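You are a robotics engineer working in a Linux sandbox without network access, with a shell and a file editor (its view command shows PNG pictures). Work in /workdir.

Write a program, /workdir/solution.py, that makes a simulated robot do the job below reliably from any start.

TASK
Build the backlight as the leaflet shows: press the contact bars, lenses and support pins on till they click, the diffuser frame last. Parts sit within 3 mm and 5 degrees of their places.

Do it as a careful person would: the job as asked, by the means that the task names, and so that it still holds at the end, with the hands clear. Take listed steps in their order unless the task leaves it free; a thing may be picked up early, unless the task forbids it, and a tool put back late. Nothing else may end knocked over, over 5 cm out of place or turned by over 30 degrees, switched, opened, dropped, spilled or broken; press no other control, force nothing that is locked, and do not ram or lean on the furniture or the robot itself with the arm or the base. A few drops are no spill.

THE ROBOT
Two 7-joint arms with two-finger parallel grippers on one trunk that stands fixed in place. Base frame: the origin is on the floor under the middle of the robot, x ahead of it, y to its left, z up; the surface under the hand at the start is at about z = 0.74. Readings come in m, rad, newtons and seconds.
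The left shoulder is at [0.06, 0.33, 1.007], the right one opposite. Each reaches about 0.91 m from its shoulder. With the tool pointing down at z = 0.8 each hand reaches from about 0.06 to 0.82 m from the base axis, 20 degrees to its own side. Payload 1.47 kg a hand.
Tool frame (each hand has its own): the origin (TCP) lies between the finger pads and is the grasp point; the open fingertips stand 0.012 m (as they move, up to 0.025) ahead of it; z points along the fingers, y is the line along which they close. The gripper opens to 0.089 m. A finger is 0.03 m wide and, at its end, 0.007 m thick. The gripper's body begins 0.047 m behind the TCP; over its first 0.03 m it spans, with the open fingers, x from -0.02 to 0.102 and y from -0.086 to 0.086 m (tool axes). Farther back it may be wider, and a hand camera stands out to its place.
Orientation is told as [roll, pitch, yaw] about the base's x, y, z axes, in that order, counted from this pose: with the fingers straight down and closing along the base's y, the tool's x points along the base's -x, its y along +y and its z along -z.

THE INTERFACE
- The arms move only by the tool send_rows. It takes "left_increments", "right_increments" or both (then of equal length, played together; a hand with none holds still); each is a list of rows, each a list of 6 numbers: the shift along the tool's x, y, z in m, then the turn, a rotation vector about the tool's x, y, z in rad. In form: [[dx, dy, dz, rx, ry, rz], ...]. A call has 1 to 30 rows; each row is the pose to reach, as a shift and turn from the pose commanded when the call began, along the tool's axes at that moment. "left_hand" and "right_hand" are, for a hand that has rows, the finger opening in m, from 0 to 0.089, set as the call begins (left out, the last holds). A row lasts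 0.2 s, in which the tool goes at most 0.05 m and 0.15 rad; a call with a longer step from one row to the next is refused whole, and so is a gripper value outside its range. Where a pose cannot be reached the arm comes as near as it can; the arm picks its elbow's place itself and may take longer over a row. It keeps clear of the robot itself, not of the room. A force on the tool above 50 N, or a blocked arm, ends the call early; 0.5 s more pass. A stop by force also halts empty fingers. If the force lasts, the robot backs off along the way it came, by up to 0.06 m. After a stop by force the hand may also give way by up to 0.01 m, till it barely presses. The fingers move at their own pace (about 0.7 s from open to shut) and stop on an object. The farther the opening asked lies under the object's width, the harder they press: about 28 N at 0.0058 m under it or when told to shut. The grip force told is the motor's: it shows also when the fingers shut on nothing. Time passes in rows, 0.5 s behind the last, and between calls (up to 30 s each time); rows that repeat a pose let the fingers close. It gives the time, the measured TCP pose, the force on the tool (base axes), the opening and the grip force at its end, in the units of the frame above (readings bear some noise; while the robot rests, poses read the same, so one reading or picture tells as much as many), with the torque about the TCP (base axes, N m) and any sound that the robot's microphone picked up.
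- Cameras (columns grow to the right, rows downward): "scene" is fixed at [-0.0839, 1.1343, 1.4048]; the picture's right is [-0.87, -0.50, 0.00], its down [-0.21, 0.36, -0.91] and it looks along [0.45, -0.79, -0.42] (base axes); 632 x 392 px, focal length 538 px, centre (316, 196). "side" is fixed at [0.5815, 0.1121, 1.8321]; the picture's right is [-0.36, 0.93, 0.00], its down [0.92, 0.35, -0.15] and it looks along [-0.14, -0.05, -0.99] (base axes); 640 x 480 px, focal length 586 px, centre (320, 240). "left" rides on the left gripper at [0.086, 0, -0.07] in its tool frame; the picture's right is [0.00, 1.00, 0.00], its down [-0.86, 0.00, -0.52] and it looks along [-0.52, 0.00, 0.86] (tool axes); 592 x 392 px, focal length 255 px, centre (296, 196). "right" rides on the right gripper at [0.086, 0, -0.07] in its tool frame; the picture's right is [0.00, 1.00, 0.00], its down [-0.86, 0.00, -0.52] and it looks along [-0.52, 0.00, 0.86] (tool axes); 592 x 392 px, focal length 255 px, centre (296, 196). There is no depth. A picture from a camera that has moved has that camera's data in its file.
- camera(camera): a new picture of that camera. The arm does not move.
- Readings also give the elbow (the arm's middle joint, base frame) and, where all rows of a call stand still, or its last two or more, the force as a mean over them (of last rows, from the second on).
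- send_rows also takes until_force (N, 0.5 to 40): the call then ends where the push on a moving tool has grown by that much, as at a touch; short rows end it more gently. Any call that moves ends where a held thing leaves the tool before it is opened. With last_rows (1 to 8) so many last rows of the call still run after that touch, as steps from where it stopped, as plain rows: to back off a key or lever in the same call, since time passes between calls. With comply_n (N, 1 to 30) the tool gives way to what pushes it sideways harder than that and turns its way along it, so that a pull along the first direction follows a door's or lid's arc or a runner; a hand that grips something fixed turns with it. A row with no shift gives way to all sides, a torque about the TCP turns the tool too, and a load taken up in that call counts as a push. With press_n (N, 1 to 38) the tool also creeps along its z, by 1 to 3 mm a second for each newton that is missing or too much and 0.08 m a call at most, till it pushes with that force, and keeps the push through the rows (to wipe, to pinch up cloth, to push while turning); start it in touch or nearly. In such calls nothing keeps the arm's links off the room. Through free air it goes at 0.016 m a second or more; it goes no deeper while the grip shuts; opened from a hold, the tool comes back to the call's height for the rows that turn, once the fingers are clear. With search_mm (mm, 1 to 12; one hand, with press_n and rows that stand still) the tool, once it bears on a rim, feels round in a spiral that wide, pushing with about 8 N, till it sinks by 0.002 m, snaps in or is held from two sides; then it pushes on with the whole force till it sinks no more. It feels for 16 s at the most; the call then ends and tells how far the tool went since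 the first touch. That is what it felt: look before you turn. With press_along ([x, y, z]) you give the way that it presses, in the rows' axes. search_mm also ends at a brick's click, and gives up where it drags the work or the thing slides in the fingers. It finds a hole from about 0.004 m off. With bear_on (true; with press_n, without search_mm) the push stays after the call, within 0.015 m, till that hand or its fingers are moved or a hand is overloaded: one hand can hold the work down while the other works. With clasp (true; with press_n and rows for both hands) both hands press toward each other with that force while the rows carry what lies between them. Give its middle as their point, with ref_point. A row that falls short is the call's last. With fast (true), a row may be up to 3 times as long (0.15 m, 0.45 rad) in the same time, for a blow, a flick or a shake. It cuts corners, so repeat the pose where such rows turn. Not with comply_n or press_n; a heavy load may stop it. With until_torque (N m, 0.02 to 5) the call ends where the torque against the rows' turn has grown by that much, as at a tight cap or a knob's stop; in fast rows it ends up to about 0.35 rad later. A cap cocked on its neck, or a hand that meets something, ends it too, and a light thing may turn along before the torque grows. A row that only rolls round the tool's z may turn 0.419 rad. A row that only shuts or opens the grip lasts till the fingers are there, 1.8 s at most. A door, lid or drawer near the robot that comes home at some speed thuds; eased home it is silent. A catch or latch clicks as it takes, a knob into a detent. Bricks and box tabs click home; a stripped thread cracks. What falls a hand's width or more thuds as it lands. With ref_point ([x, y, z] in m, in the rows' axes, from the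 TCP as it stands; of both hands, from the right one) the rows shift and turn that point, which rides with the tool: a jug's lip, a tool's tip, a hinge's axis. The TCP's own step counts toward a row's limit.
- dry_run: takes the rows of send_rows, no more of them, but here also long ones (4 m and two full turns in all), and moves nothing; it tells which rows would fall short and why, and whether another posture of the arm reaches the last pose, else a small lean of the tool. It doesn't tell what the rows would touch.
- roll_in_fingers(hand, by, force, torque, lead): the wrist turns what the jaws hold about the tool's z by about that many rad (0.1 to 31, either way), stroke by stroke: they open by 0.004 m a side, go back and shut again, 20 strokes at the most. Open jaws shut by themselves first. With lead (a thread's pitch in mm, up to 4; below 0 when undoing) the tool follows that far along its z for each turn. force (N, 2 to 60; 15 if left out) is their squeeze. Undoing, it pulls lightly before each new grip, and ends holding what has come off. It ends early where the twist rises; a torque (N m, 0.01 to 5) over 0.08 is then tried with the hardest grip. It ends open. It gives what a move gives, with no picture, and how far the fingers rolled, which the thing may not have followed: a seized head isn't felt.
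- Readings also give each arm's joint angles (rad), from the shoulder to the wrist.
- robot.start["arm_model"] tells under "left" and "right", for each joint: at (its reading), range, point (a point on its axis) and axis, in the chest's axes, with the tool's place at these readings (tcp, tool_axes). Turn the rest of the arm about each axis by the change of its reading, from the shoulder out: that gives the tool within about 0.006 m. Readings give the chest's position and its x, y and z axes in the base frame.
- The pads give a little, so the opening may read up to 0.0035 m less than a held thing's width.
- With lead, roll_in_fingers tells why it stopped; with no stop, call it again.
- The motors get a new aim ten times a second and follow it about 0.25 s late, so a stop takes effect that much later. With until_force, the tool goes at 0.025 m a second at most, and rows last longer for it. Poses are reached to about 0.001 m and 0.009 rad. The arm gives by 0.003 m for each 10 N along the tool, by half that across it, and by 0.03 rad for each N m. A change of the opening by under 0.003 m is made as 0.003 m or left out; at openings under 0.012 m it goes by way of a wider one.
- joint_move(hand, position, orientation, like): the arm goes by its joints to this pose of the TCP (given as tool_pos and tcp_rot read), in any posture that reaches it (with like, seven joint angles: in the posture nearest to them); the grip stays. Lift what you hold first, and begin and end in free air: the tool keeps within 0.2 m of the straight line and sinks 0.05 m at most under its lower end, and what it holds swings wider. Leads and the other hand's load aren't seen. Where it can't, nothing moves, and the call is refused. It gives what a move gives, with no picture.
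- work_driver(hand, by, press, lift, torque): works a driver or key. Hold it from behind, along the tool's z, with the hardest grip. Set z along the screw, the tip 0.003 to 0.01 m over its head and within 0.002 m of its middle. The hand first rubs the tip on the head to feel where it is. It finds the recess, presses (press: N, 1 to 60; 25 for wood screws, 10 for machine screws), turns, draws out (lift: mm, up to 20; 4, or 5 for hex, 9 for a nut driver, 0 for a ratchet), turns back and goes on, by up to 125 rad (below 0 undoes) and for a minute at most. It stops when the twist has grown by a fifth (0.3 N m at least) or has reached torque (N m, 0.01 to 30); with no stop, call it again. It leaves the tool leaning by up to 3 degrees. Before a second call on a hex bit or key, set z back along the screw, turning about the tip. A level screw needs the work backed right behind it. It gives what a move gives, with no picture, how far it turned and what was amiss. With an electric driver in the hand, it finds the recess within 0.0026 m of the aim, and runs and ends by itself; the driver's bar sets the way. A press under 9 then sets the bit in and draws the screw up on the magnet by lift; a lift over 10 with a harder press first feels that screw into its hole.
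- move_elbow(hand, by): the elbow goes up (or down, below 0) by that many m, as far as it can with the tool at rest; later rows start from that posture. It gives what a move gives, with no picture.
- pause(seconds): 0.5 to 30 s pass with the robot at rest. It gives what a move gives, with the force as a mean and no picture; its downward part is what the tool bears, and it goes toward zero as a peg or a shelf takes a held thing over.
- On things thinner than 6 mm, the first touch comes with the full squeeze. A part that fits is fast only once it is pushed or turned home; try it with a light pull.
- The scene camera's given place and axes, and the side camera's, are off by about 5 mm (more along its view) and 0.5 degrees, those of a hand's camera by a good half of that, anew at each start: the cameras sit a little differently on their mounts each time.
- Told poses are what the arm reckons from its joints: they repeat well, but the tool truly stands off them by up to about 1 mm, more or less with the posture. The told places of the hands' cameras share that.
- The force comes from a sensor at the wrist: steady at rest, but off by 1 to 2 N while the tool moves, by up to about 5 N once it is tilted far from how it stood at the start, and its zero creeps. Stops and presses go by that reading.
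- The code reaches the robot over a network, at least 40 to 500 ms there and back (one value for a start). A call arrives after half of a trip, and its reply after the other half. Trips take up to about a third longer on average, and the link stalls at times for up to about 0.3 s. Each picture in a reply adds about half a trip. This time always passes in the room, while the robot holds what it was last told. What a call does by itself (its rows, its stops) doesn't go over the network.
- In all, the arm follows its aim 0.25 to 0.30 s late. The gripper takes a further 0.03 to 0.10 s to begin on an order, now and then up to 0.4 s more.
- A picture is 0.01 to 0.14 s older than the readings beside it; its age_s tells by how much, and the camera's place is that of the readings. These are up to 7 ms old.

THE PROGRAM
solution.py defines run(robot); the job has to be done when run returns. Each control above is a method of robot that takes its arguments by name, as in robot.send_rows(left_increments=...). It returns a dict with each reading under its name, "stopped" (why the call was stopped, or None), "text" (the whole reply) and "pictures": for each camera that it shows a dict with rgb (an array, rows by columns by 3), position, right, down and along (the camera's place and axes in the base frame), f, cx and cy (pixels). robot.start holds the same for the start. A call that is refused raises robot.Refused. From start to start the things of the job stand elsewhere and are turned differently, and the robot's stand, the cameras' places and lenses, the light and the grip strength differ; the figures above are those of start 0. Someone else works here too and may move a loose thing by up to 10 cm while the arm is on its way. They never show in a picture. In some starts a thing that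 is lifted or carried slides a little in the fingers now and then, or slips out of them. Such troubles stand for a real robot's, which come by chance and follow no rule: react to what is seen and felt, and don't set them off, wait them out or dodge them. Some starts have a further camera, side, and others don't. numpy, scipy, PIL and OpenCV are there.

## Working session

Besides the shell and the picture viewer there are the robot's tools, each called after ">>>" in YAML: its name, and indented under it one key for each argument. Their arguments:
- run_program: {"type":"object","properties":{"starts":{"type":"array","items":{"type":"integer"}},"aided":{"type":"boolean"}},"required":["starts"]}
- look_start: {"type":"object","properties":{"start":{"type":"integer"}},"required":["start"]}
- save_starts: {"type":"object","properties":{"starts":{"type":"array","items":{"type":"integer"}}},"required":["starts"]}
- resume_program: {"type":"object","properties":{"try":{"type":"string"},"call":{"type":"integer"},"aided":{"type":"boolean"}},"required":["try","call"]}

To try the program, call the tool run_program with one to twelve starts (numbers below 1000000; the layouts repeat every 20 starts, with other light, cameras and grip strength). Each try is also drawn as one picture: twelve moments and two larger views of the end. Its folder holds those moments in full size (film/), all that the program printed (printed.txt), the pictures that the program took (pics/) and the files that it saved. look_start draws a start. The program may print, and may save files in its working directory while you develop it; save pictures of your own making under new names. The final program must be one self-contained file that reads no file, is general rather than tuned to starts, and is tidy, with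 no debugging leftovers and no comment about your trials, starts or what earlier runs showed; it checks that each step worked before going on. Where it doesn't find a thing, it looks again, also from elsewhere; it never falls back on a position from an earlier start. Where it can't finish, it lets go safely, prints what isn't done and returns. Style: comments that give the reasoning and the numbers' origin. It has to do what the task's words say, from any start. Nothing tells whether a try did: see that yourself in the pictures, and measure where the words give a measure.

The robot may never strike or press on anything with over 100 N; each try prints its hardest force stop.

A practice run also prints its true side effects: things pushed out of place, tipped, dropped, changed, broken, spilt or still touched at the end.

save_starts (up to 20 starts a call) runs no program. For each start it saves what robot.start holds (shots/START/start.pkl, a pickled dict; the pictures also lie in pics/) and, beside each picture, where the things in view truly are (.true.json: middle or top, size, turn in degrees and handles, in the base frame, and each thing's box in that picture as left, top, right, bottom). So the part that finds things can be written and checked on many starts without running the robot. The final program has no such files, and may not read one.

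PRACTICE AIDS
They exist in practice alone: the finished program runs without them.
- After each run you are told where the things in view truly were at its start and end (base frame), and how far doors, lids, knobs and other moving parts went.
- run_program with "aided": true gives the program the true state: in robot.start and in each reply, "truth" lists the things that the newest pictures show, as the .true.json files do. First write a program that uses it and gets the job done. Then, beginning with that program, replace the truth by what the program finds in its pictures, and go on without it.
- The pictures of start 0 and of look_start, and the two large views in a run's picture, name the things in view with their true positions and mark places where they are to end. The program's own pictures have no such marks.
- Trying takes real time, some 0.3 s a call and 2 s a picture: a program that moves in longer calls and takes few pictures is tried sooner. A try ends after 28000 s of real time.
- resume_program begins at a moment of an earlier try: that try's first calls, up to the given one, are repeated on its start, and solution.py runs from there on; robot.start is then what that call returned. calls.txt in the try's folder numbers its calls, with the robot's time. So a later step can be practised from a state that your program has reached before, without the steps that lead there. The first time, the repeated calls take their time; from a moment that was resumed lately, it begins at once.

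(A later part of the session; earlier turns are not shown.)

View /workdir/pics/m.png

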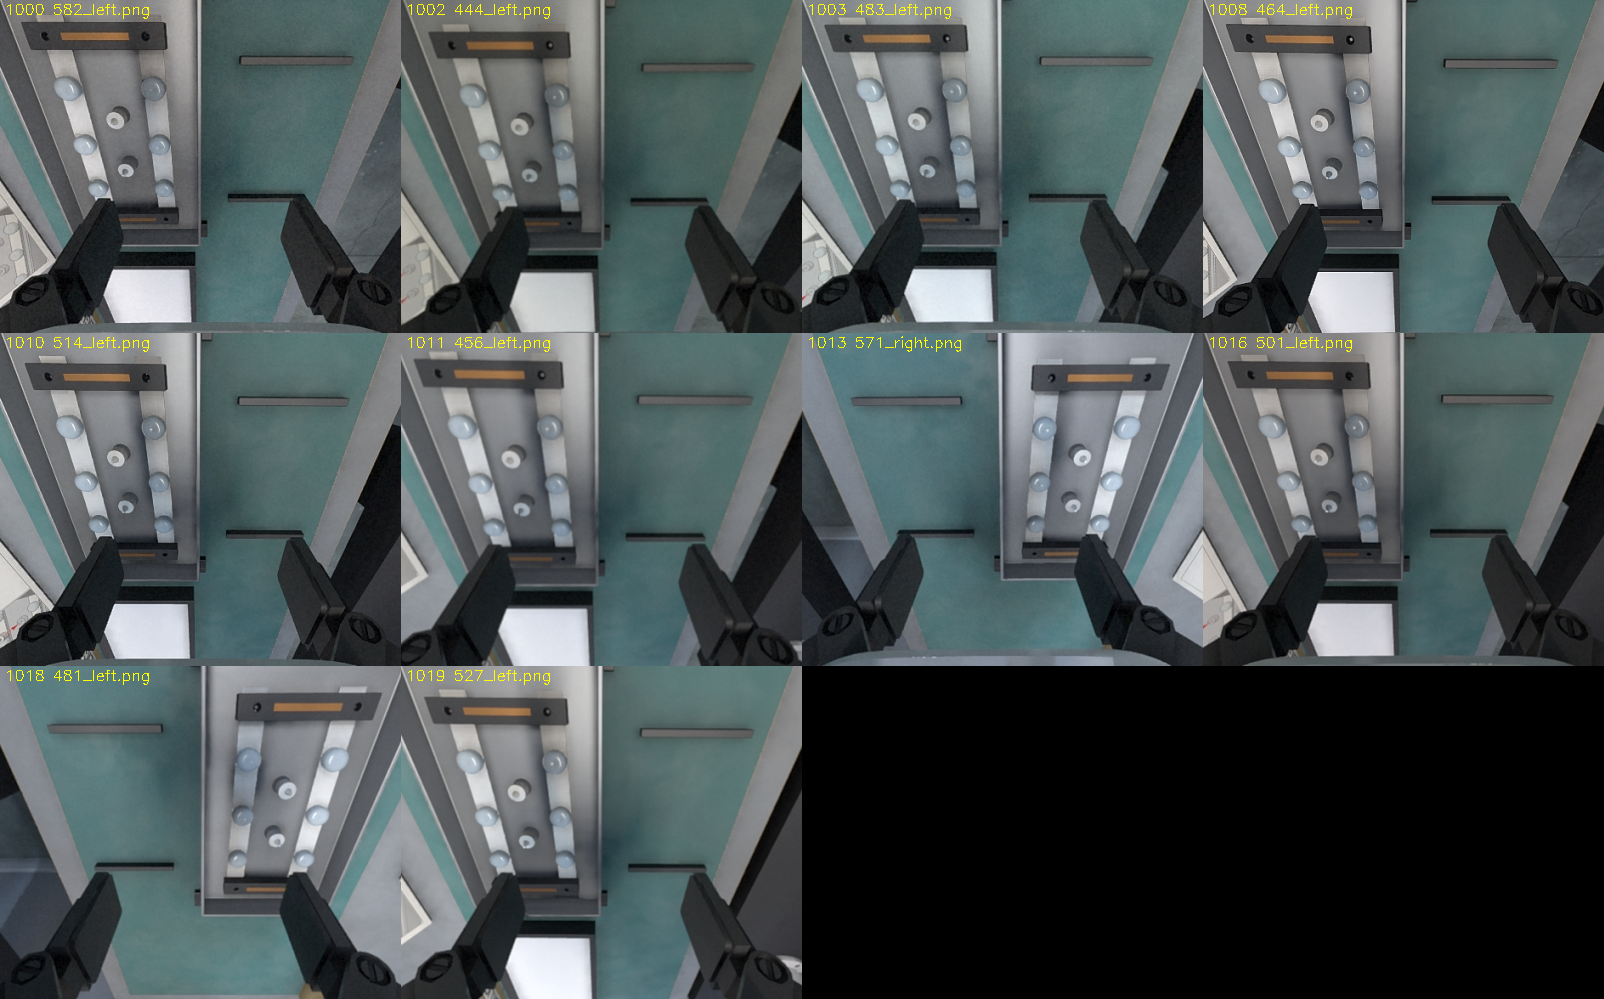

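```bash
cd /workdir; ls; wc -l solution.py; md5sum solution.py; ls -d run* tries* 2>/dev/null | tail
```

```text
dev
lst.py
parts
pics
runs
shots
solution.py
start0
2575 solution.py
5ff420bf350b61aff9900970adf2d9b5  solution.py
runs
```

>>> run_program:
  starts: [1001,1004,1005,1006,1007,1009,1012,1014,1015,1017]

```text
start 1001: the program ran to its end; ended at 974 s after 528 calls; force stops 0; side effects: none; picture: runs/036_start1001/film.png
truly, at the start (base frame, m): led strip middle [0.306, 0.005, 0.761], turned -90.0 degrees; led strip middle [0.354, 0.005, 0.761], turned -90.0 degrees; led lens middle [0.473, -0.195, 0.754], turned -90.0 degrees; led lens middle [0.473, -0.25, 0.754], turned -90.0 degrees; led lens middle [0.6, -0.276, 0.744], turned 52.0 degrees; led lens middle [0.352, -0.152, 0.754], turned 115.0 degrees; led lens middle [0.578, -0.389, 0.744], turned -131.0 degrees; led lens middle [0.528, -0.305, 0.754], turned -90.0 degrees; support pin middle [0.403, -0.21, 0.759], turned -90.0 degrees; contact bar middle [0.356, 0.399, 0.755], turned -81.0 degrees; support pin middle [0.314, -0.274, 0.757], turned 68.0 degrees; contact bar middle [0.329, 0.232, 0.755], turned 98.0 degrees; diffuser frame middle [0.504, 0.341, 0.761], turned -91.0 degrees; backlight pan middle [0.473, 0.005, 0.764], turned -90.0 degrees; backlight work board middle [0.428, 0.025, 0.766], turned -90.0 degrees; backlight leaflet middle [0.726, 0.032, 0.873], turned -87.0 degrees
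truly, at the end (base frame, m): led strip middle [0.439, 0.004, 0.762], turned -90.0 degrees; led strip middle [0.505, 0.004, 0.762], turned -90.0 degrees; led lens middle [0.505, 0.004, 0.766], turned -42.0 degrees; led lens middle [0.439, 0.004, 0.766], turned 130.0 degrees; led lens middle [0.439, 0.052, 0.766], turned -86.0 degrees; led lens middle [0.505, -0.044, 0.766], turned -60.0 degrees; support pin middle [0.473, 0.028, 0.769], turned -91.0 degrees; contact bar middle [0.473, -0.079, 0.767], turned -90.0 degrees; support pin middle [0.473, -0.02, 0.769], turned -112.0 degrees; contact bar middle [0.473, 0.087, 0.767], turned 90.0 degrees; diffuser frame middle [0.473, 0.004, 0.781], turned -90.0 degrees
Setback: the left arm was stopped in row 8 (left hand): the held thing left the tool; the commanded pose is now the measured one.
The backlight is built.

start 1004: the program ran to its end; ended at 821 s after 483 calls; force stops 0; side effects: none; picture: runs/036_start1004/film.png
truly, at the start (base frame, m): led strip middle [0.306, -0.045, 0.761], turned -90.0 degrees; led strip middle [0.354, -0.045, 0.761], turned -90.0 degrees; led lens middle [0.473, -0.245, 0.754], turned -90.0 degrees; led lens middle [0.473, -0.3, 0.754], turned -90.0 degrees; led lens middle [0.569, -0.413, 0.754], turned -175.0 degrees; led lens middle [0.479, -0.193, 0.754], turned -107.0 degrees; led lens middle [0.561, -0.304, 0.754], turned -84.0 degrees; led lens middle [0.528, -0.355, 0.754], turned -90.0 degrees; support pin middle [0.403, -0.26, 0.759], turned -90.0 degrees; contact bar middle [0.33, 0.275, 0.755], turned -90.0 degrees; support pin middle [0.28, -0.282, 0.757], turned -176.0 degrees; contact bar middle [0.33, 0.205, 0.755], turned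 -90.0 degrees; diffuser frame middle [0.483, 0.243, 0.761], turned -90.0 degrees; backlight pan middle [0.473, -0.045, 0.764], turned -90.0 degrees; backlight work board middle [0.428, -0.025, 0.766], turned -90.0 degrees; backlight leaflet middle [0.741, 0.048, 0.873], turned -81.0 degrees
truly, at the end (base frame, m): led strip middle [0.439, -0.045, 0.762], turned -90.0 degrees; led strip middle [0.505, -0.045, 0.762], turned -90.0 degrees; led lens middle [0.505, -0.045, 0.766], turned -75.0 degrees; led lens middle [0.505, 0.003, 0.766], turned -60.0 degrees; led lens middle [0.505, -0.093, 0.766], turned -91.0 degrees; led lens middle [0.439, -0.045, 0.766], turned -69.0 degrees; support pin middle [0.472, -0.021, 0.769], turned -90.0 degrees; contact bar middle [0.472, -0.128, 0.767], turned -90.0 degrees; support pin middle [0.472, -0.069, 0.769], turned -68.0 degrees; contact bar middle [0.472, 0.038, 0.767], turned -90.0 degrees; diffuser frame middle [0.472, -0.045, 0.781], turned -90.0 degrees
The backlight is built.

start 1005: the program ran to its end; ended at 1011 s after 491 calls; force stops 0; side effects: none; picture: runs/036_start1005/film.png
truly, at the start (base frame, m): led strip middle [0.306, -0.145, 0.761], turned -90.0 degrees; led strip middle [0.354, -0.145, 0.761], turned -90.0 degrees; led lens middle [0.473, -0.345, 0.754], turned -90.0 degrees; led lens middle [0.473, -0.4, 0.754], turned -90.0 degrees; led lens middle [0.303, -0.382, 0.754], turned -163.0 degrees; led lens middle [0.43, -0.322, 0.754], turned -108.0 degrees; led lens middle [0.528, -0.455, 0.754], turned -90.0 degrees; support pin middle [0.403, -0.36, 0.759], turned -90.0 degrees; contact bar middle [0.33, 0.175, 0.755], turned -90.0 degrees; support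 pin middle [0.563, -0.388, 0.757], turned -124.0 degrees; contact bar middle [0.33, 0.105, 0.755], turned -90.0 degrees; diffuser frame middle [0.483, 0.143, 0.761], turned -90.0 degrees; backlight work board middle [0.428, -0.125, 0.766], turned -90.0 degrees; backlight pan middle [0.473, -0.145, 0.764], turned -90.0 degrees; backlight leaflet middle [0.727, -0.155, 0.873], turned -94.0 degrees
truly, at the end (base frame, m): led strip middle [0.44, -0.146, 0.762], turned -90.0 degrees; led strip middle [0.506, -0.146, 0.762], turned -90.0 degrees; led lens middle [0.506, -0.194, 0.766], turned -76.0 degrees; led lens middle [0.44, -0.146, 0.766], turned -60.0 degrees; led lens middle [0.506, -0.098, 0.766], turned -163.0 degrees; led lens middle [0.506, -0.146, 0.766], turned -93.0 degrees; led lens middle [0.44, -0.098, 0.766], turned -60.0 degrees; support pin middle [0.473, -0.122, 0.769], turned -31.0 degrees; contact bar middle [0.474, -0.229, 0.767], turned -90.0 degrees; contact bar middle [0.473, -0.063, 0.767], turned -90.0 degrees; diffuser frame middle [0.474, -0.146, 0.781], turned -90.0 degrees; backlight pan middle [0.474, -0.146, 0.764], turned -90.0 degrees; backlight work board middle [0.428, -0.125, 0.766], turned -90.0 degrees
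The backlight is built.

start 1006: the program ran to its end; ended at 912 s after 497 calls; force stops 0; side effects: none; picture: runs/036_start1006/film.png
truly, at the start (base frame, m): led strip middle [0.456, -0.145, 0.761], turned -90.0 degrees; led strip middle [0.504, -0.145, 0.761], turned -90.0 degrees; led lens middle [0.623, -0.345, 0.754], turned -90.0 degrees; led lens middle [0.623, -0.4, 0.754], turned -90.0 degrees; led lens middle [0.751, -0.525, 0.744], turned -76.0 degrees; led lens middle [0.65, -0.308, 0.754], turned 144.0 degrees; led lens middle [0.752, -0.461, 0.744], turned -32.0 degrees; led lens middle [0.678, -0.455, 0.754], turned -90.0 degrees; support pin middle [0.553, -0.36, 0.759], turned -90.0 degrees; contact bar middle [0.48, 0.175, 0.755], turned -90.0 degrees; support pin middle [0.709, -0.44, 0.757], turned -161.0 degrees; contact bar middle [0.48, 0.105, 0.755], turned -90.0 degrees; diffuser frame middle [0.633, 0.143, 0.761], turned -90.0 degrees; backlight work board middle [0.578, -0.125, 0.766], turned -90.0 degrees; backlight pan middle [0.623, -0.145, 0.764], turned -90.0 degrees
truly, at the end (base frame, m): led strip middle [0.59, -0.146, 0.762], turned -90.0 degrees; led strip middle [0.656, -0.146, 0.762], turned -90.0 degrees; led lens middle [0.59, -0.098, 0.766], turned -60.0 degrees; led lens middle [0.656, -0.194, 0.766], turned -74.0 degrees; led lens middle [0.59, -0.146, 0.766], turned -46.0 degrees; led lens middle [0.656, -0.098, 0.766], turned 159.0 degrees; led lens middle [0.59, -0.194, 0.766], turned -7.0 degrees; led lens middle [0.656, -0.146, 0.766], turned -60.0 degrees; support pin middle [0.623, -0.122, 0.769], turned -90.0 degrees; contact bar middle [0.623, -0.229, 0.767], turned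 -90.0 degrees; support pin middle [0.623, -0.17, 0.769], turned 112.0 degrees; contact bar middle [0.623, -0.063, 0.767], turned -90.0 degrees; diffuser frame middle [0.623, -0.146, 0.781], turned -90.0 degrees
Setback: the right arm was stopped in row 8 (right hand): the held thing left the tool; the commanded pose is now the measured one.
The backlight is built.

start 1007: the program ran to its end; ended at 917 s after 447 calls; force stops 0; side effects: none; picture: runs/036_start1007/film.png
truly, at the start (base frame, m): led strip middle [0.456, 0.005, 0.761], turned -90.0 degrees; led strip middle [0.504, 0.005, 0.761], turned -90.0 degrees; led lens middle [0.623, -0.195, 0.754], turned -90.0 degrees; led lens middle [0.623, -0.25, 0.754], turned -90.0 degrees; led lens middle [0.714, -0.293, 0.754], turned -102.0 degrees; led lens middle [0.458, -0.22, 0.754], turned 94.0 degrees; led lens middle [0.462, -0.257, 0.754], turned 27.0 degrees; led lens middle [0.678, -0.305, 0.754], turned -90.0 degrees; support pin middle [0.553, -0.21, 0.759], turned -90.0 degrees; contact bar middle [0.48, 0.325, 0.755], turned -90.0 degrees; support pin middle [0.503, -0.28, 0.757], turned -63.0 degrees; contact bar middle [0.481, 0.224, 0.755], turned -91.0 degrees; diffuser frame middle [0.633, 0.293, 0.761], turned -90.0 degrees; backlight work board middle [0.578, 0.025, 0.766], turned -90.0 degrees; backlight pan middle [0.623, 0.005, 0.764], turned -90.0 degrees
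truly, at the end (base frame, m): led strip middle [0.59, 0.004, 0.762], turned -90.0 degrees; led strip middle [0.656, 0.004, 0.762], turned -90.0 degrees; led lens middle [0.655, 0.052, 0.766], turned -75.0 degrees; led lens middle [0.656, -0.044, 0.766], turned -75.0 degrees; led lens middle [0.59, 0.004, 0.766], turned -87.0 degrees; led lens middle [0.59, -0.044, 0.766], turned 110.0 degrees; led lens middle [0.656, 0.004, 0.766], turned 42.0 degrees; led lens middle [0.589, 0.052, 0.766], turned -44.0 degrees; support pin middle [0.623, 0.028, 0.769], turned -90.0 degrees; contact bar middle [0.623, -0.079, 0.767], turned -90.0 degrees; support pin middle [0.623, -0.02, 0.769], turned 168.0 degrees; contact bar middle [0.623, 0.087, 0.767], turned -90.0 degrees; diffuser frame middle [0.623, 0.004, 0.781], turned -90.0 degrees
The backlight is built.

start 1009: the program ran to its end; ended at 991 s after 554 calls; force stops 0; side effects: none; picture: runs/036_start1009/film.png
truly, at the start (base frame, m): led strip middle [0.406, 0.005, 0.761], turned -90.0 degrees; led strip middle [0.454, 0.005, 0.761], turned -90.0 degrees; led lens middle [0.573, -0.195, 0.754], turned -90.0 degrees; led lens middle [0.573, -0.25, 0.754], turned -90.0 degrees; led lens middle [0.573, -0.305, 0.754], turned -90.0 degrees; led lens middle [0.715, -0.103, 0.744], turned 176.0 degrees; led lens middle [0.66, -0.253, 0.754], turned -11.0 degrees; led lens middle [0.628, -0.305, 0.754], turned -90.0 degrees; support pin middle [0.503, -0.21, 0.759], turned -90.0 degrees; contact bar middle [0.424, 0.399, 0.755], turned -100.0 degrees; support pin middle [0.399, -0.283, 0.757], turned -152.0 degrees; contact bar middle [0.43, 0.255, 0.755], turned -90.0 degrees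; diffuser frame middle [0.583, 0.293, 0.761], turned -90.0 degrees; backlight work board middle [0.528, 0.025, 0.766], turned -90.0 degrees; backlight pan middle [0.573, 0.005, 0.764], turned -90.0 degrees
truly, at the end (base frame, m): led strip middle [0.539, 0.004, 0.762], turned -90.0 degrees; led strip middle [0.605, 0.004, 0.762], turned -90.0 degrees; led lens middle [0.605, 0.004, 0.766], turned -75.0 degrees; led lens middle [0.539, 0.052, 0.766], turned -60.0 degrees; led lens middle [0.539, 0.004, 0.766], turned -60.0 degrees; led lens middle [0.605, 0.052, 0.766], turned -84.0 degrees; led lens middle [0.539, -0.044, 0.766], turned -101.0 degrees; led lens middle [0.605, -0.044, 0.766], turned -60.0 degrees; support pin middle [0.572, 0.029, 0.769], turned -89.0 degrees; contact bar middle [0.572, -0.078, 0.767], turned -90.0 degrees; support pin middle [0.572, -0.019, 0.769], turned 78.0 degrees; contact bar middle [0.572, 0.088, 0.767], turned -90.0 degrees; diffuser frame middle [0.572, 0.005, 0.781], turned -90.0 degrees
The backlight is built.

start 1012: the program ran to its end; ended at 1256 s after 751 calls; force stops 0; side effects: none; picture: runs/036_start1012/film.png
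truly, at the start (base frame, m): led strip middle [0.356, -0.045, 0.761], turned -90.0 degrees; led strip middle [0.404, -0.045, 0.761], turned -90.0 degrees; led lens middle [0.523, -0.245, 0.754], turned -90.0 degrees; led lens middle [0.523, -0.3, 0.754], turned -90.0 degrees; led lens middle [0.615, -0.35, 0.754], turned -28.0 degrees; led lens middle [0.451, -0.205, 0.754], turned -86.0 degrees; led lens middle [0.607, -0.451, 0.744], turned -29.0 degrees; led lens middle [0.578, -0.355, 0.754], turned -90.0 degrees; support pin middle [0.453, -0.26, 0.759], turned -90.0 degrees; contact bar middle [0.38, 0.275, 0.755], turned -90.0 degrees; contact bar middle [0.38, 0.205, 0.755], turned -90.0 degrees; diffuser frame middle [0.533, 0.243, 0.761], turned -90.0 degrees; backlight work board middle [0.478, -0.025, 0.766], turned -90.0 degrees; backlight pan middle [0.523, -0.045, 0.764], turned -90.0 degrees
truly, at the end (base frame, m): led strip middle [0.49, -0.046, 0.762], turned -90.0 degrees; led strip middle [0.556, -0.046, 0.762], turned -90.0 degrees; led lens middle [0.556, 0.002, 0.766], turned -60.0 degrees; led lens middle [0.556, -0.094, 0.766], turned -75.0 degrees; led lens middle [0.49, -0.094, 0.766], turned -119.0 degrees; led lens middle [0.556, -0.046, 0.766], turned -71.0 degrees; led lens middle [0.49, -0.046, 0.766], turned -61.0 degrees; led lens middle [0.49, 0.002, 0.766], turned -4.0 degrees; contact bar middle [0.523, -0.129, 0.767], turned -90.0 degrees; contact bar middle [0.524, 0.037, 0.767], turned -90.0 degrees; diffuser frame middle [0.523, -0.046, 0.781], turned -90.0 degrees
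Setback: the right arm was stopped in row 13 (right hand): the held thing left the tool; the commanded pose is now the measured one.
Setback: no grip fits the support pin where it lies.
Setback: the left arm was stopped in row 4 (left hand): the held thing left the tool; the commanded pose is now the measured one.
The backlight is built.

start 1014: the program ran to its end; ended at 836 s after 470 calls; force stops 0; side effects: none; picture: runs/036_start1014/film.png
truly, at the start (base frame, m): led strip middle [0.306, -0.145, 0.761], turned -90.0 degrees; led strip middle [0.354, -0.145, 0.761], turned -90.0 degrees; led lens middle [0.473, -0.345, 0.754], turned -90.0 degrees; led lens middle [0.473, -0.4, 0.754], turned -90.0 degrees; led lens middle [0.274, -0.306, 0.754], turned 57.0 degrees; led lens middle [0.324, -0.426, 0.754], turned 57.0 degrees; led lens middle [0.528, -0.455, 0.754], turned -90.0 degrees; support pin middle [0.403, -0.36, 0.759], turned -90.0 degrees; contact bar middle [0.33, 0.175, 0.755], turned -90.0 degrees; support pin middle [0.403, -0.43, 0.759], turned -90.0 degrees; contact bar middle [0.33, 0.105, 0.755], turned -90.0 degrees; diffuser frame middle [0.483, 0.143, 0.761], turned -90.0 degrees; backlight pan middle [0.473, -0.145, 0.764], turned -90.0 degrees; backlight work board middle [0.428, -0.125, 0.766], turned -90.0 degrees; backlight leaflet middle [0.741, -0.122, 0.873], turned -91.0 degrees
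truly, at the end (base frame, m): led strip middle [0.44, -0.146, 0.762], turned -90.0 degrees; led strip middle [0.506, -0.146, 0.762], turned -90.0 degrees; led lens middle [0.506, -0.098, 0.766], turned -60.0 degrees; led lens middle [0.44, -0.098, 0.766], turned -60.0 degrees; led lens middle [0.506, -0.194, 0.766], turned 28.0 degrees; led lens middle [0.506, -0.146, 0.766], turned 102.0 degrees; led lens middle [0.44, -0.146, 0.766], turned -45.0 degrees; support pin middle [0.473, -0.122, 0.769], turned -31.0 degrees; contact bar middle [0.473, -0.229, 0.767], turned -90.0 degrees; support pin middle [0.473, -0.17, 0.769], turned -30.0 degrees; contact bar middle [0.473, -0.063, 0.767], turned -90.0 degrees; diffuser frame middle [0.473, -0.146, 0.781], turned -90.0 degrees; backlight pan middle [0.473, -0.146, 0.764], turned -90.0 degrees; backlight work board middle [0.428, -0.125, 0.766], turned -90.0 degrees
The backlight is built.

start 1015: the program ran to its end; ended at 929 s after 504 calls; force stops 0; side effects: none; picture: runs/036_start1015/film.png
truly, at the start (base frame, m): led strip middle [0.256, -0.045, 0.761], turned -90.0 degrees; led strip middle [0.304, -0.045, 0.761], turned -90.0 degrees; led lens middle [0.423, -0.245, 0.754], turned -90.0 degrees; led lens middle [0.423, -0.3, 0.754], turned -90.0 degrees; led lens middle [0.291, -0.345, 0.754], turned 10.0 degrees; led lens middle [0.558, -0.166, 0.744], turned 73.0 degrees; led lens middle [0.519, -0.384, 0.754], turned 91.0 degrees; led lens middle [0.478, -0.355, 0.754], turned -90.0 degrees; support pin middle [0.353, -0.26, 0.759], turned -90.0 degrees; contact bar middle [0.28, 0.275, 0.755], turned -90.0 degrees; support pin middle [0.517, -0.299, 0.757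], turned 93.0 degrees; contact bar middle [0.28, 0.205, 0.755], turned -90.0 degrees; diffuser frame middle [0.433, 0.243, 0.761], turned -90.0 degrees; backlight work board middle [0.378, -0.025, 0.766], turned -90.0 degrees; backlight pan middle [0.423, -0.045, 0.764], turned -90.0 degrees; backlight leaflet middle [0.684, 0.052, 0.873], turned -89.0 degrees
truly, at the end (base frame, m): led strip middle [0.39, -0.045, 0.762], turned -90.0 degrees; led strip middle [0.455, -0.045, 0.762], turned -90.0 degrees; led lens middle [0.455, 0.003, 0.766], turned -62.0 degrees; led lens middle [0.389, 0.003, 0.766], turned -60.0 degrees; led lens middle [0.39, -0.045, 0.766], turned 25.0 degrees; led lens middle [0.39, -0.093, 0.766], turned 133.0 degrees; led lens middle [0.456, -0.093, 0.766], turned 61.0 degrees; led lens middle [0.455, -0.045, 0.766], turned -45.0 degrees; support pin middle [0.423, -0.021, 0.769], turned -90.0 degrees; contact bar middle [0.423, -0.128, 0.767], turned -90.0 degrees; contact bar middle [0.423, 0.038, 0.767], turned -90.0 degrees; diffuser frame middle [0.423, -0.045, 0.781], turned -90.0 degrees
The backlight is built.

start 1017: the program ran to its end; ended at 1106 s after 621 calls; force stops 0; side effects: none; picture: runs/036_start1017/film.png
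truly, at the start (base frame, m): led strip middle [0.306, -0.095, 0.761], turned -90.0 degrees; led strip middle [0.354, -0.095, 0.761], turned -90.0 degrees; led lens middle [0.473, -0.295, 0.754], turned -90.0 degrees; led lens middle [0.473, -0.35, 0.754], turned -90.0 degrees; led lens middle [0.571, -0.481, 0.749], turned -157.0 degrees; led lens middle [0.574, -0.214, 0.754], turned 141.0 degrees; led lens middle [0.55, -0.341, 0.754], turned -115.0 degrees; led lens middle [0.528, -0.405, 0.754], turned -90.0 degrees; support pin middle [0.403, -0.31, 0.759], turned -90.0 degrees; contact bar middle [0.33, 0.225, 0.755], turned -90.0 degrees; support pin middle [0.325, -0.336, 0.757], turned -117.0 degrees; contact bar middle [0.33, 0.155, 0.755], turned -90.0 degrees; diffuser frame middle [0.483, 0.193, 0.761], turned -90.0 degrees; backlight pan middle [0.473, -0.095, 0.764], turned -90.0 degrees; backlight work board middle [0.428, -0.075, 0.766], turned -90.0 degrees; backlight leaflet middle [0.741, -0.12, 0.873], turned -95.0 degrees
truly, at the end (base frame, m): led strip middle [0.44, -0.096, 0.762], turned -90.0 degrees; led strip middle [0.506, -0.096, 0.762], turned -90.0 degrees; led lens middle [0.506, -0.048, 0.766], turned -60.0 degrees; led lens middle [0.44, -0.048, 0.766], turned -60.0 degrees; led lens middle [0.44, -0.144, 0.766], turned 10.0 degrees; led lens middle [0.506, -0.096, 0.766], turned 156.0 degrees; led lens middle [0.44, -0.096, 0.766], turned -82.0 degrees; led lens middle [0.506, -0.144, 0.766], turned -59.0 degrees; support pin middle [0.473, -0.072, 0.769], turned -91.0 degrees; contact bar middle [0.473, -0.179, 0.767], turned -90.0 degrees; support pin middle [0.473, -0.12, 0.769], turned 65.0 degrees; contact bar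 middle [0.473, -0.013, 0.767], turned -90.0 degrees; diffuser frame middle [0.473, -0.096, 0.781], turned -90.0 degrees; backlight pan middle [0.473, -0.096, 0.764], turned -90.0 degrees; backlight work board middle [0.428, -0.075, 0.766], turned -90.0 degrees
Setback: the lens doesn't go home.
Setback: no grip fits the lens where it lies.
Setback: no grip fits the lens where it lies.
The backlight is built.
```

```bash
cd /workdir; cat dev/pans.py; python dev/pans.py 036; for s in 1001 1006 1012 1017; do echo "== $s"; cat runs/036_start$s/printed.txt; ls runs/036_start$s | head -20; ls runs/036_start$s/pics | wc -l; done
```

```text
import sys,glob,cv2,numpy as np
ims=[]
for d in sorted(glob.glob(f'/workdir/runs/{sys.argv[1]}_*')):
    p=sorted(glob.glob(d+'/pics/*.png'),key=lambda s:int(s.split('/')[-1].split('_')[0]))[-3]
    im=cv2.imread(p); im=cv2.resize(im[:,60:-60],None,fx=.85,fy=.85,interpolation=cv2.INTER_AREA)
    im=np.clip(255*(im/255.)**.75,0,255).astype(np.uint8)
    cv2.putText(im,d.split('start')[-1]+' '+p.split('/')[-1],(4,14),0,.5,(0,255,255),1); ims.append(im)
while len(ims)%4: ims.append(ims[0]*0)
cv2.imwrite('/workdir/pics/m.png',np.vstack([np.hstack(ims[i:i+4]) for i in range(0,len(ims),4)]))
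== 1001
Setback: the left arm was stopped in row 8 (left hand): the held thing left the tool; the commanded pose is now the measured one.
The backlight is built.
calls.txt
film
film.png
pics
printed.txt
solution.py
178
== 1006
Setback: the right arm was stopped in row 8 (right hand): the held thing left the tool; the commanded pose is now the measured one.
The backlight is built.
calls.txt
film
film.png
pics
printed.txt
solution.py
156
== 1012
Setback: the right arm was stopped in row 13 (right hand): the held thing left the tool; the commanded pose is now the measured one.
Setback: no grip fits the support pin where it lies.
Setback: the left arm was stopped in row 4 (left hand): the held thing left the tool; the commanded pose is now the measured one.
The backlight is built.
calls.txt
film
film.png
pics
printed.txt
solution.py
222
== 1017
Setback: the lens doesn't go home.
Setback: no grip fits the lens where it lies.
Setback: no grip fits the lens where it lies.
The backlight is built.
calls.txt
film
film.png
pics
printed.txt
solution.py
184
```

View /workdir/pics/m.png

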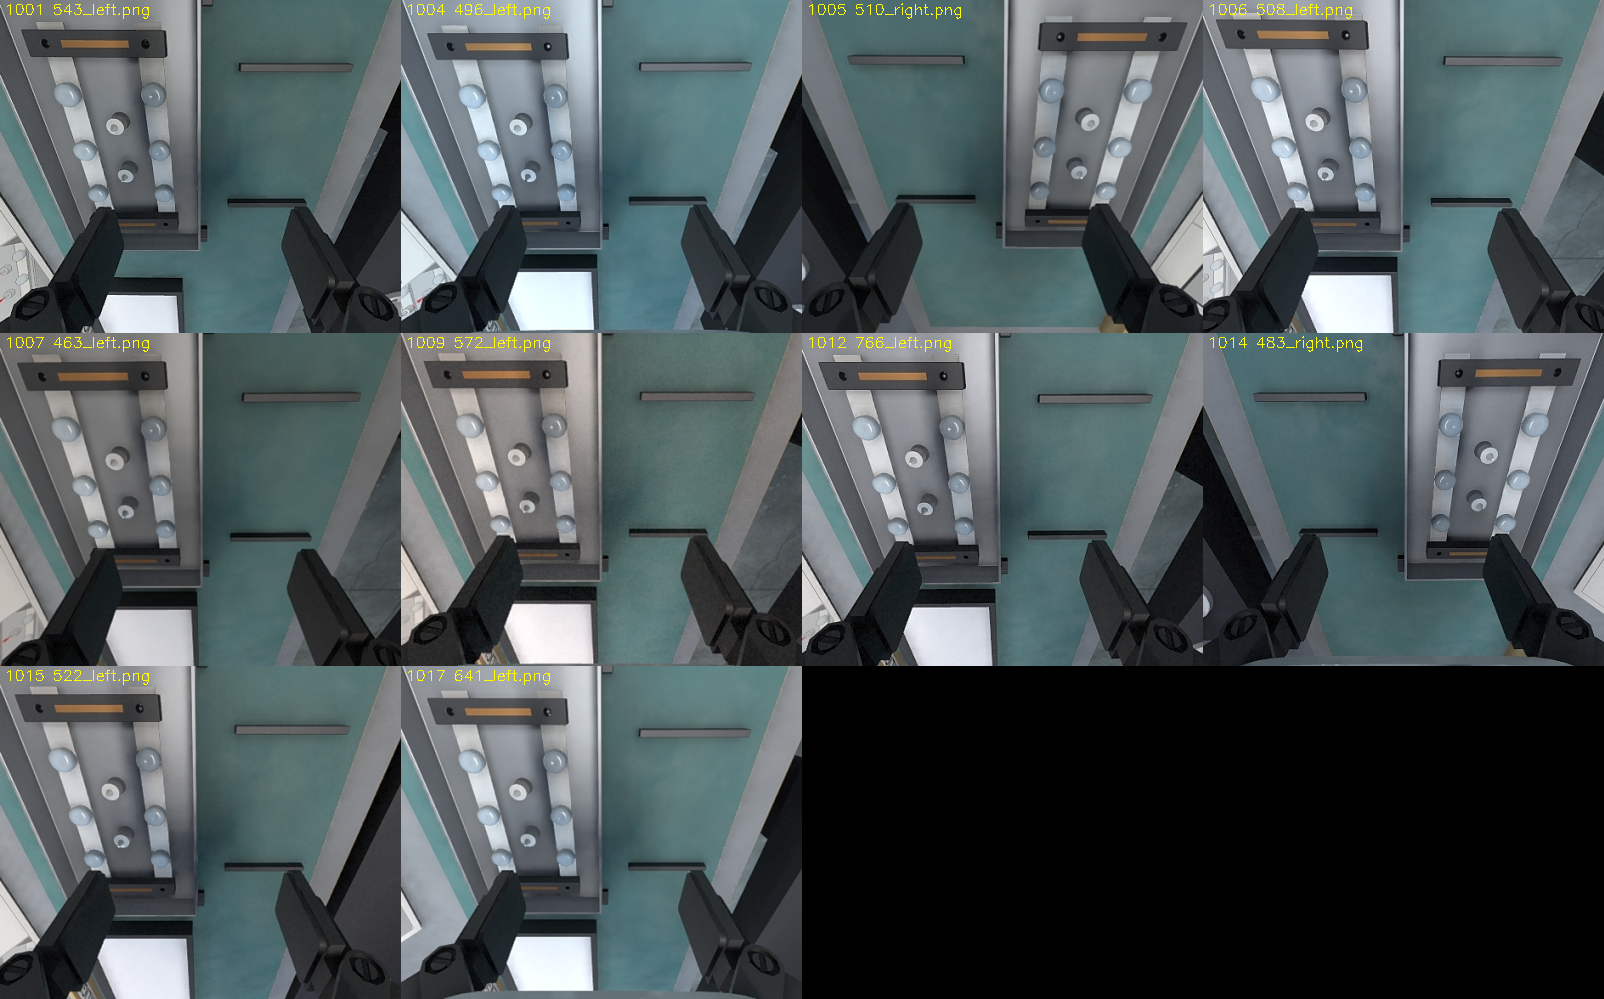

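```bash
cd /workdir; head -c 1200 runs/036_start1017/calls.txt; echo; echo ...; for d in runs/035_* runs/036_*; do echo "$d clicks: $(grep -ci click $d/calls.txt) left-tool: $(grep -c 'left the tool' $d/calls.txt) thud: $(grep -ci thud $d/calls.txt) same-file: $(cmp -s $d/solution.py solution.py && echo yes || echo no)"; done; cat dev/verify.py | head -40
```

```text
1 2.2 s joint_move
2 5.0 s joint_move
3 7.2 s joint_move
4 8.4 s send_rows
5 8.5 s camera
6 10.8 s joint_move
7 12.1 s send_rows
8 12.3 s camera
9 15.0 s joint_move
10 16.2 s send_rows
11 16.4 s camera
12 19.0 s joint_move
13 20.2 s send_rows
14 20.3 s camera
15 23.1 s joint_move
16 24.3 s send_rows
17 24.4 s camera
18 34.9 s joint_move
19 36.1 s send_rows
20 39.2 s joint_move
21 41.3 s send_rows
22 41.4 s camera
23 44.5 s joint_move
24 45.8 s send_rows
25 45.9 s camera
26 48.5 s joint_move
27 49.7 s send_rows
28 49.8 s camera
29 52.1 s joint_move
30 53.4 s send_rows
31 53.5 s camera
32 81.2 s joint_move
33 82.5 s send_rows
34 82.6 s camera
35 85.3 s joint_move
36 86.6 s send_rows
37 86.7 s camera
38 95.8 s joint_move
39 97.0 s send_rows
40 102.5 s joint_move
41 104.0 s send_rows
42 104.0 s dry_run
43 104.2 s camera
44 105.3 s send_rows
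45 106.1 s send_rows
46 107.0 s send_rows
47 109.8 s send_rows
48 111.4 s send_rows
49 112.9 s send_rows
50 116.3 s send_rows
51 116.5 s camera
52 117.6 s send_rows
53 121.5 s send_rows
54 123.1 s send_rows
55 124.5 s send_rows
56 125.8 s send_rows
57 126.9 s send_rows
58 127.8 s joint_move
59 129.4 s send_rows
60 129.5 s camera
61 131.4 s joint_mov
...
runs/035_start1000 clicks: 0 left-tool: 0 thud: 0 same-file: yes
runs/035_start1002 clicks: 0 left-tool: 0 thud: 0 same-file: yes
runs/035_start1003 clicks: 0 left-tool: 0 thud: 0 same-file: yes
runs/035_start1008 clicks: 0 left-tool: 0 thud: 0 same-file: yes
runs/035_start1010 clicks: 0 left-tool: 0 thud: 0 same-file: yes
runs/035_start1011 clicks: 0 left-tool: 0 thud: 0 same-file: yes
runs/035_start1013 clicks: 0 left-tool: 0 thud: 0 same-file: yes
runs/035_start1016 clicks: 0 left-tool: 0 thud: 0 same-file: yes
runs/035_start1018 clicks: 0 left-tool: 0 thud: 0 same-file: yes
runs/035_start1019 clicks: 0 left-tool: 0 thud: 0 same-file: yes
runs/036_start1001 clicks: 0 left-tool: 0 thud: 0 same-file: yes
runs/036_start1004 clicks: 0 left-tool: 0 thud: 0 same-file: yes
runs/036_start1005 clicks: 0 left-tool: 0 thud: 0 same-file: yes
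runs/036_start1006 clicks: 0 left-tool: 0 thud: 0 same-file: yes
runs/036_start1007 clicks: 0 left-tool: 0 thud: 0 same-file: yes
runs/036_start1009 clicks: 0 left-tool: 0 thud: 0 same-file: yes
runs/036_start1012 clicks: 0 left-tool: 0 thud: 0 same-file: yes
runs/036_start1014 clicks: 0 left-tool: 0 thud: 0 same-file: yes
runs/036_start1015 clicks: 0 left-tool: 0 thud: 0 same-file: yes
runs/036_start1017 clicks: 0 left-tool: 0 thud: 0 same-file: yes
# aided runs: each seat against the newest truth before the frame, and the sounds
exec(open('/workdir/dev/lab.py').read())
H={STRIP:2,BAR:5.5,LENS:4.5,PIN:8.75}; N={STRIP:'strip',BAR:'bar',LENS:'lens',PIN:'pin'}
for r in sorted(glob.glob(f'/workdir/runs/{sys.argv[1]}*')):
    rec=[x for x in loadrec(r) if not isinstance(x[2],str)]; text=' '.join(x[2]['text'] for x in rec); best=None
    for name,a,rep in rec:
        T=rep.get('truth') or []; pan=[t for t in T if t['name'].endswith('pan')]
        if not pan: continue
        P=pose(np.array(pan[0]['centre'])-14*MM*UP,turn(np.radians(pan[0]['yaw']+90)*UP))
        e=[min([np.linalg.norm(carry(P@s.frame,H[s.shape]*MM*UP)-t['centre']) for t in T if t['name'].endswith(N[s.shape])]+[9]) for s in SEATS[:12]]
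        if best is None or max(e)<=max(best) or max(e)<.003: best=e
    log=open(r+'/log.txt').read()
    print(r[-12:],'worst %.1f mm'%(max(best)*1000),'snaps',text.count('heard: snap'),'pops',len(re.findall('heard:.*?pop',text)) if 'pop' in text else 0,'thuds',text.count('thud'),'searches',log.count("'search_mm'"),'presses28',log.count("'press_n': 28"),'setbacks',log.count('Setback'),'refused',log.count('REFUSED'),'noplan',log.count('plan None'),'falsecf',log.count('-> None'))
```

```bash
cd /workdir; grep -n "doesn't go home" -B45 -A12 solution.py | sed -n 1,140p
```

```text
2322-        level = turn(swing(part.axis, target.axis))
2323-        if not part.shape.round:
2324-            spin = heading(target.frame[:3, 1]) - heading(level @ part.frame[:3, 1])
2325-            level = turn(((spin + np.pi / 2) % np.pi - np.pi / 2) * UP) @ level
2326-        goal = pose(target.frame[:3, 3], level @ part.frame[:3, :3]) @ inverse(arm.held.frame)
2327-        if Boxes(self.scene.fixed()).room(shifted(goal, MM * UP), hand_boxes(arm.width)[FINGERS], 0) < 0:
2328-            raise Setback(f"the {part.shape.name} has slid too far up between the fingers")
2329-        return goal
2330-
2331-    def touch_seat(self, arm, seat, nudge=(0, 0)):
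2332-        """Lowers the held part onto its seat till it is felt; gives how high it then is over it."""
2333-        goal = shifted(self.aim_at(arm, seat), self.scene.at(*nudge) - self.scene.at(0, 0))
2334-        perch = PERCH[seat.shape]
2335-        arm.align(shifted(goal, (perch + 6 * MM) * UP), arm.held.frame[:3, 3])
2336-        arm.lower(6 * MM, perch + 4 * MM)
2337-        self.check_hold(arm)
2338-        height = arm.tool[2, 3] - goal[2, 3]
2339-        if height > perch + 4 * MM:
2340-            self.scene.astray = True
2341-            raise Setback(f"something lies on the {seat.shape.name}'s seat")
2342-        return height
2343-
2344-    def lay_on(self, arm, seat):
2345-        """Puts a strip on its posts. Once it is over their tips, it drops the rest of the way."""
2346-        for nudge in NUDGES:
2347-            height = self.touch_seat(arm, seat, nudge)
2348-            if height < PERCH[STRIP] - 4 * MM:
2349-                return
2350-            arm.move(shifted(arm.aim, (SEAT_HOVER - height) * UP), step=0.01)
2351-        raise Setback("the strip doesn't go on")
2352-
2353-    def press_on(self, arm, seat):
2354-        """Presses a bar, lens or pin till it clicks. They take about 20 N; at 28 N they begin
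2355-        to slide in the fingers."""
2356-        clicks = arm.clicks
2357-        for _ in range(3):
2358-            perched = self.touch_seat(arm, seat) > PERCH[seat.shape] - 1.5 * MM and seat.shape is not LENS
2359-            start = arm.tool
2360-            for force, search in [(21, None), (12, 3), (28, None)][int(perched):]:
2361-                # A search that ends far off has found the seat's edge, where a push would pry.
2362-                if arm.clicks <= clicks and np.linalg.norm((arm.tool - start)[:2, 3]) < 4.2 * MM:
2363-                    arm.press(force, search)
2364-            if arm.clicks > clicks:
2365-                return
2366-            arm.rise(SEAT_HOVER)
2367:        raise Setback(f"the {seat.shape.name} doesn't go home")
2368-
2369-    def hook_on(self, arm, seat):
2370-        """The frame clears the pan's rim by 1 mm, less than a picture can tell from here. So it is
2371-        tilted till one corner alone dips 4 mm under the rim, 5 mm out from the pan's corner. It
2372-        is felt in against both walls, and then laid level."""
2373-        goal, place = self.aim_at(arm, seat), self.scene.placed(seat).frame
2374-        held_side = np.sign(carry(inverse(place), goal[:3, 3])[0])
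2375-        inward = np.array([-place[:3, 1], -held_side * place[:3, 0]])
2376-        corner = carry(inverse(goal), place[:3, 3] - np.array([121, 71]) * MM @ inward)
2377-        # These slopes keep the neighbouring corners 3 mm over the rim.
2378-        tilt = np.cross([0.03, 0.055] @ inward, UP)
2379-        start = shifted(pivot(carry(goal, corner), tilt) @ goal, 4 * MM * UP - 5 * MM * inward.sum(0))
--
2409-        plan.arm.lower(0.017, 0.012)
2410-        for force in (25, 34):
2411-            if self.owing > 0:
2412-                plan.arm.press(force)
2413-        plan.arm.rise(HOVER)
2414-
2415-    def fill(self, seat):
2416-        """One round of work on a seat: a part is put on it, or made ready for that."""
2417-        scene = self.scene
2418-        part = self.find(seat.shape)
2419-        if part is None:
2420-            raise GiveUp(f"no {seat.shape.name} is to be found")
2421-        if part.shape is FRAME:
2422-            self.take_bearings(part, seat)
2423-        plan = self.choose(part, seat)
2424-        if plan is None:
2425-            part.trouble += 1
2426-            # What seems to be in the way may have been sighted wrongly.
2427-            places = np.array([part.middle, scene.placed(seat).middle])
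2428-            unsure = [other for other in scene.loose
2429-                      if not other.seen and Boxes([other.solid]).gaps(places).min() < 0.07]
2430-            for other in unsure:
2431-                self.inspect(other)
2432-            if not unsure and part.shape is not FRAME:
2433-                self.drag(part)
2434-            raise Setback(f"no grip fits the {part.shape.name} where it lies")
2435-        self.pick(plan)
2436-        if plan.purpose == "hand over":
2437-            plan = self.hand_over(plan, seat)
2438-        if plan.purpose != "seat":
2439-            self.set_down(plan)
2440-            return
2441-        arm = plan.arm
2442-        self.bring(arm, shifted(plan.release, SEAT_HOVER * UP), plan.way)
2443-        {STRIP: self.lay_on, FRAME: self.hook_on}.get(seat.shape, self.press_on)(arm, seat)
2444-        scene.seated.append(seat)
2445-        self.let_go(arm)
2446-        arm.rise(0.03)
2447-
2448-    def press_anew(self):
2449-        """If a part has popped out again, they are all pressed anew, the latest first."""
2450-        for seat in self.scene.seated[::-1]:
2451-            if self.owing > 0 and seat.shape is not STRIP:
2452-                self.press_home(seat)
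2453-        if self.owing > 0:
2454:            raise GiveUp("a part has popped out and doesn't go home again")
2455-
2456-    def check_seat(self, seat):
2457-        """A strip is home if it shows at its place, any other part if it has clicked. A strip or
2458-        frame that isn't home counts as loose again."""
2459-        scene = self.scene
2460-        if seat.shape is STRIP:
2461-            home = any(scene.shows_seated(seat, view) for view in self.views_of(scene.placed(seat)))
2462-        else:
2463-            if seat.shape is FRAME:
2464-                self.press_home(seat)
2465-            else:
2466-                self.press_anew()
```

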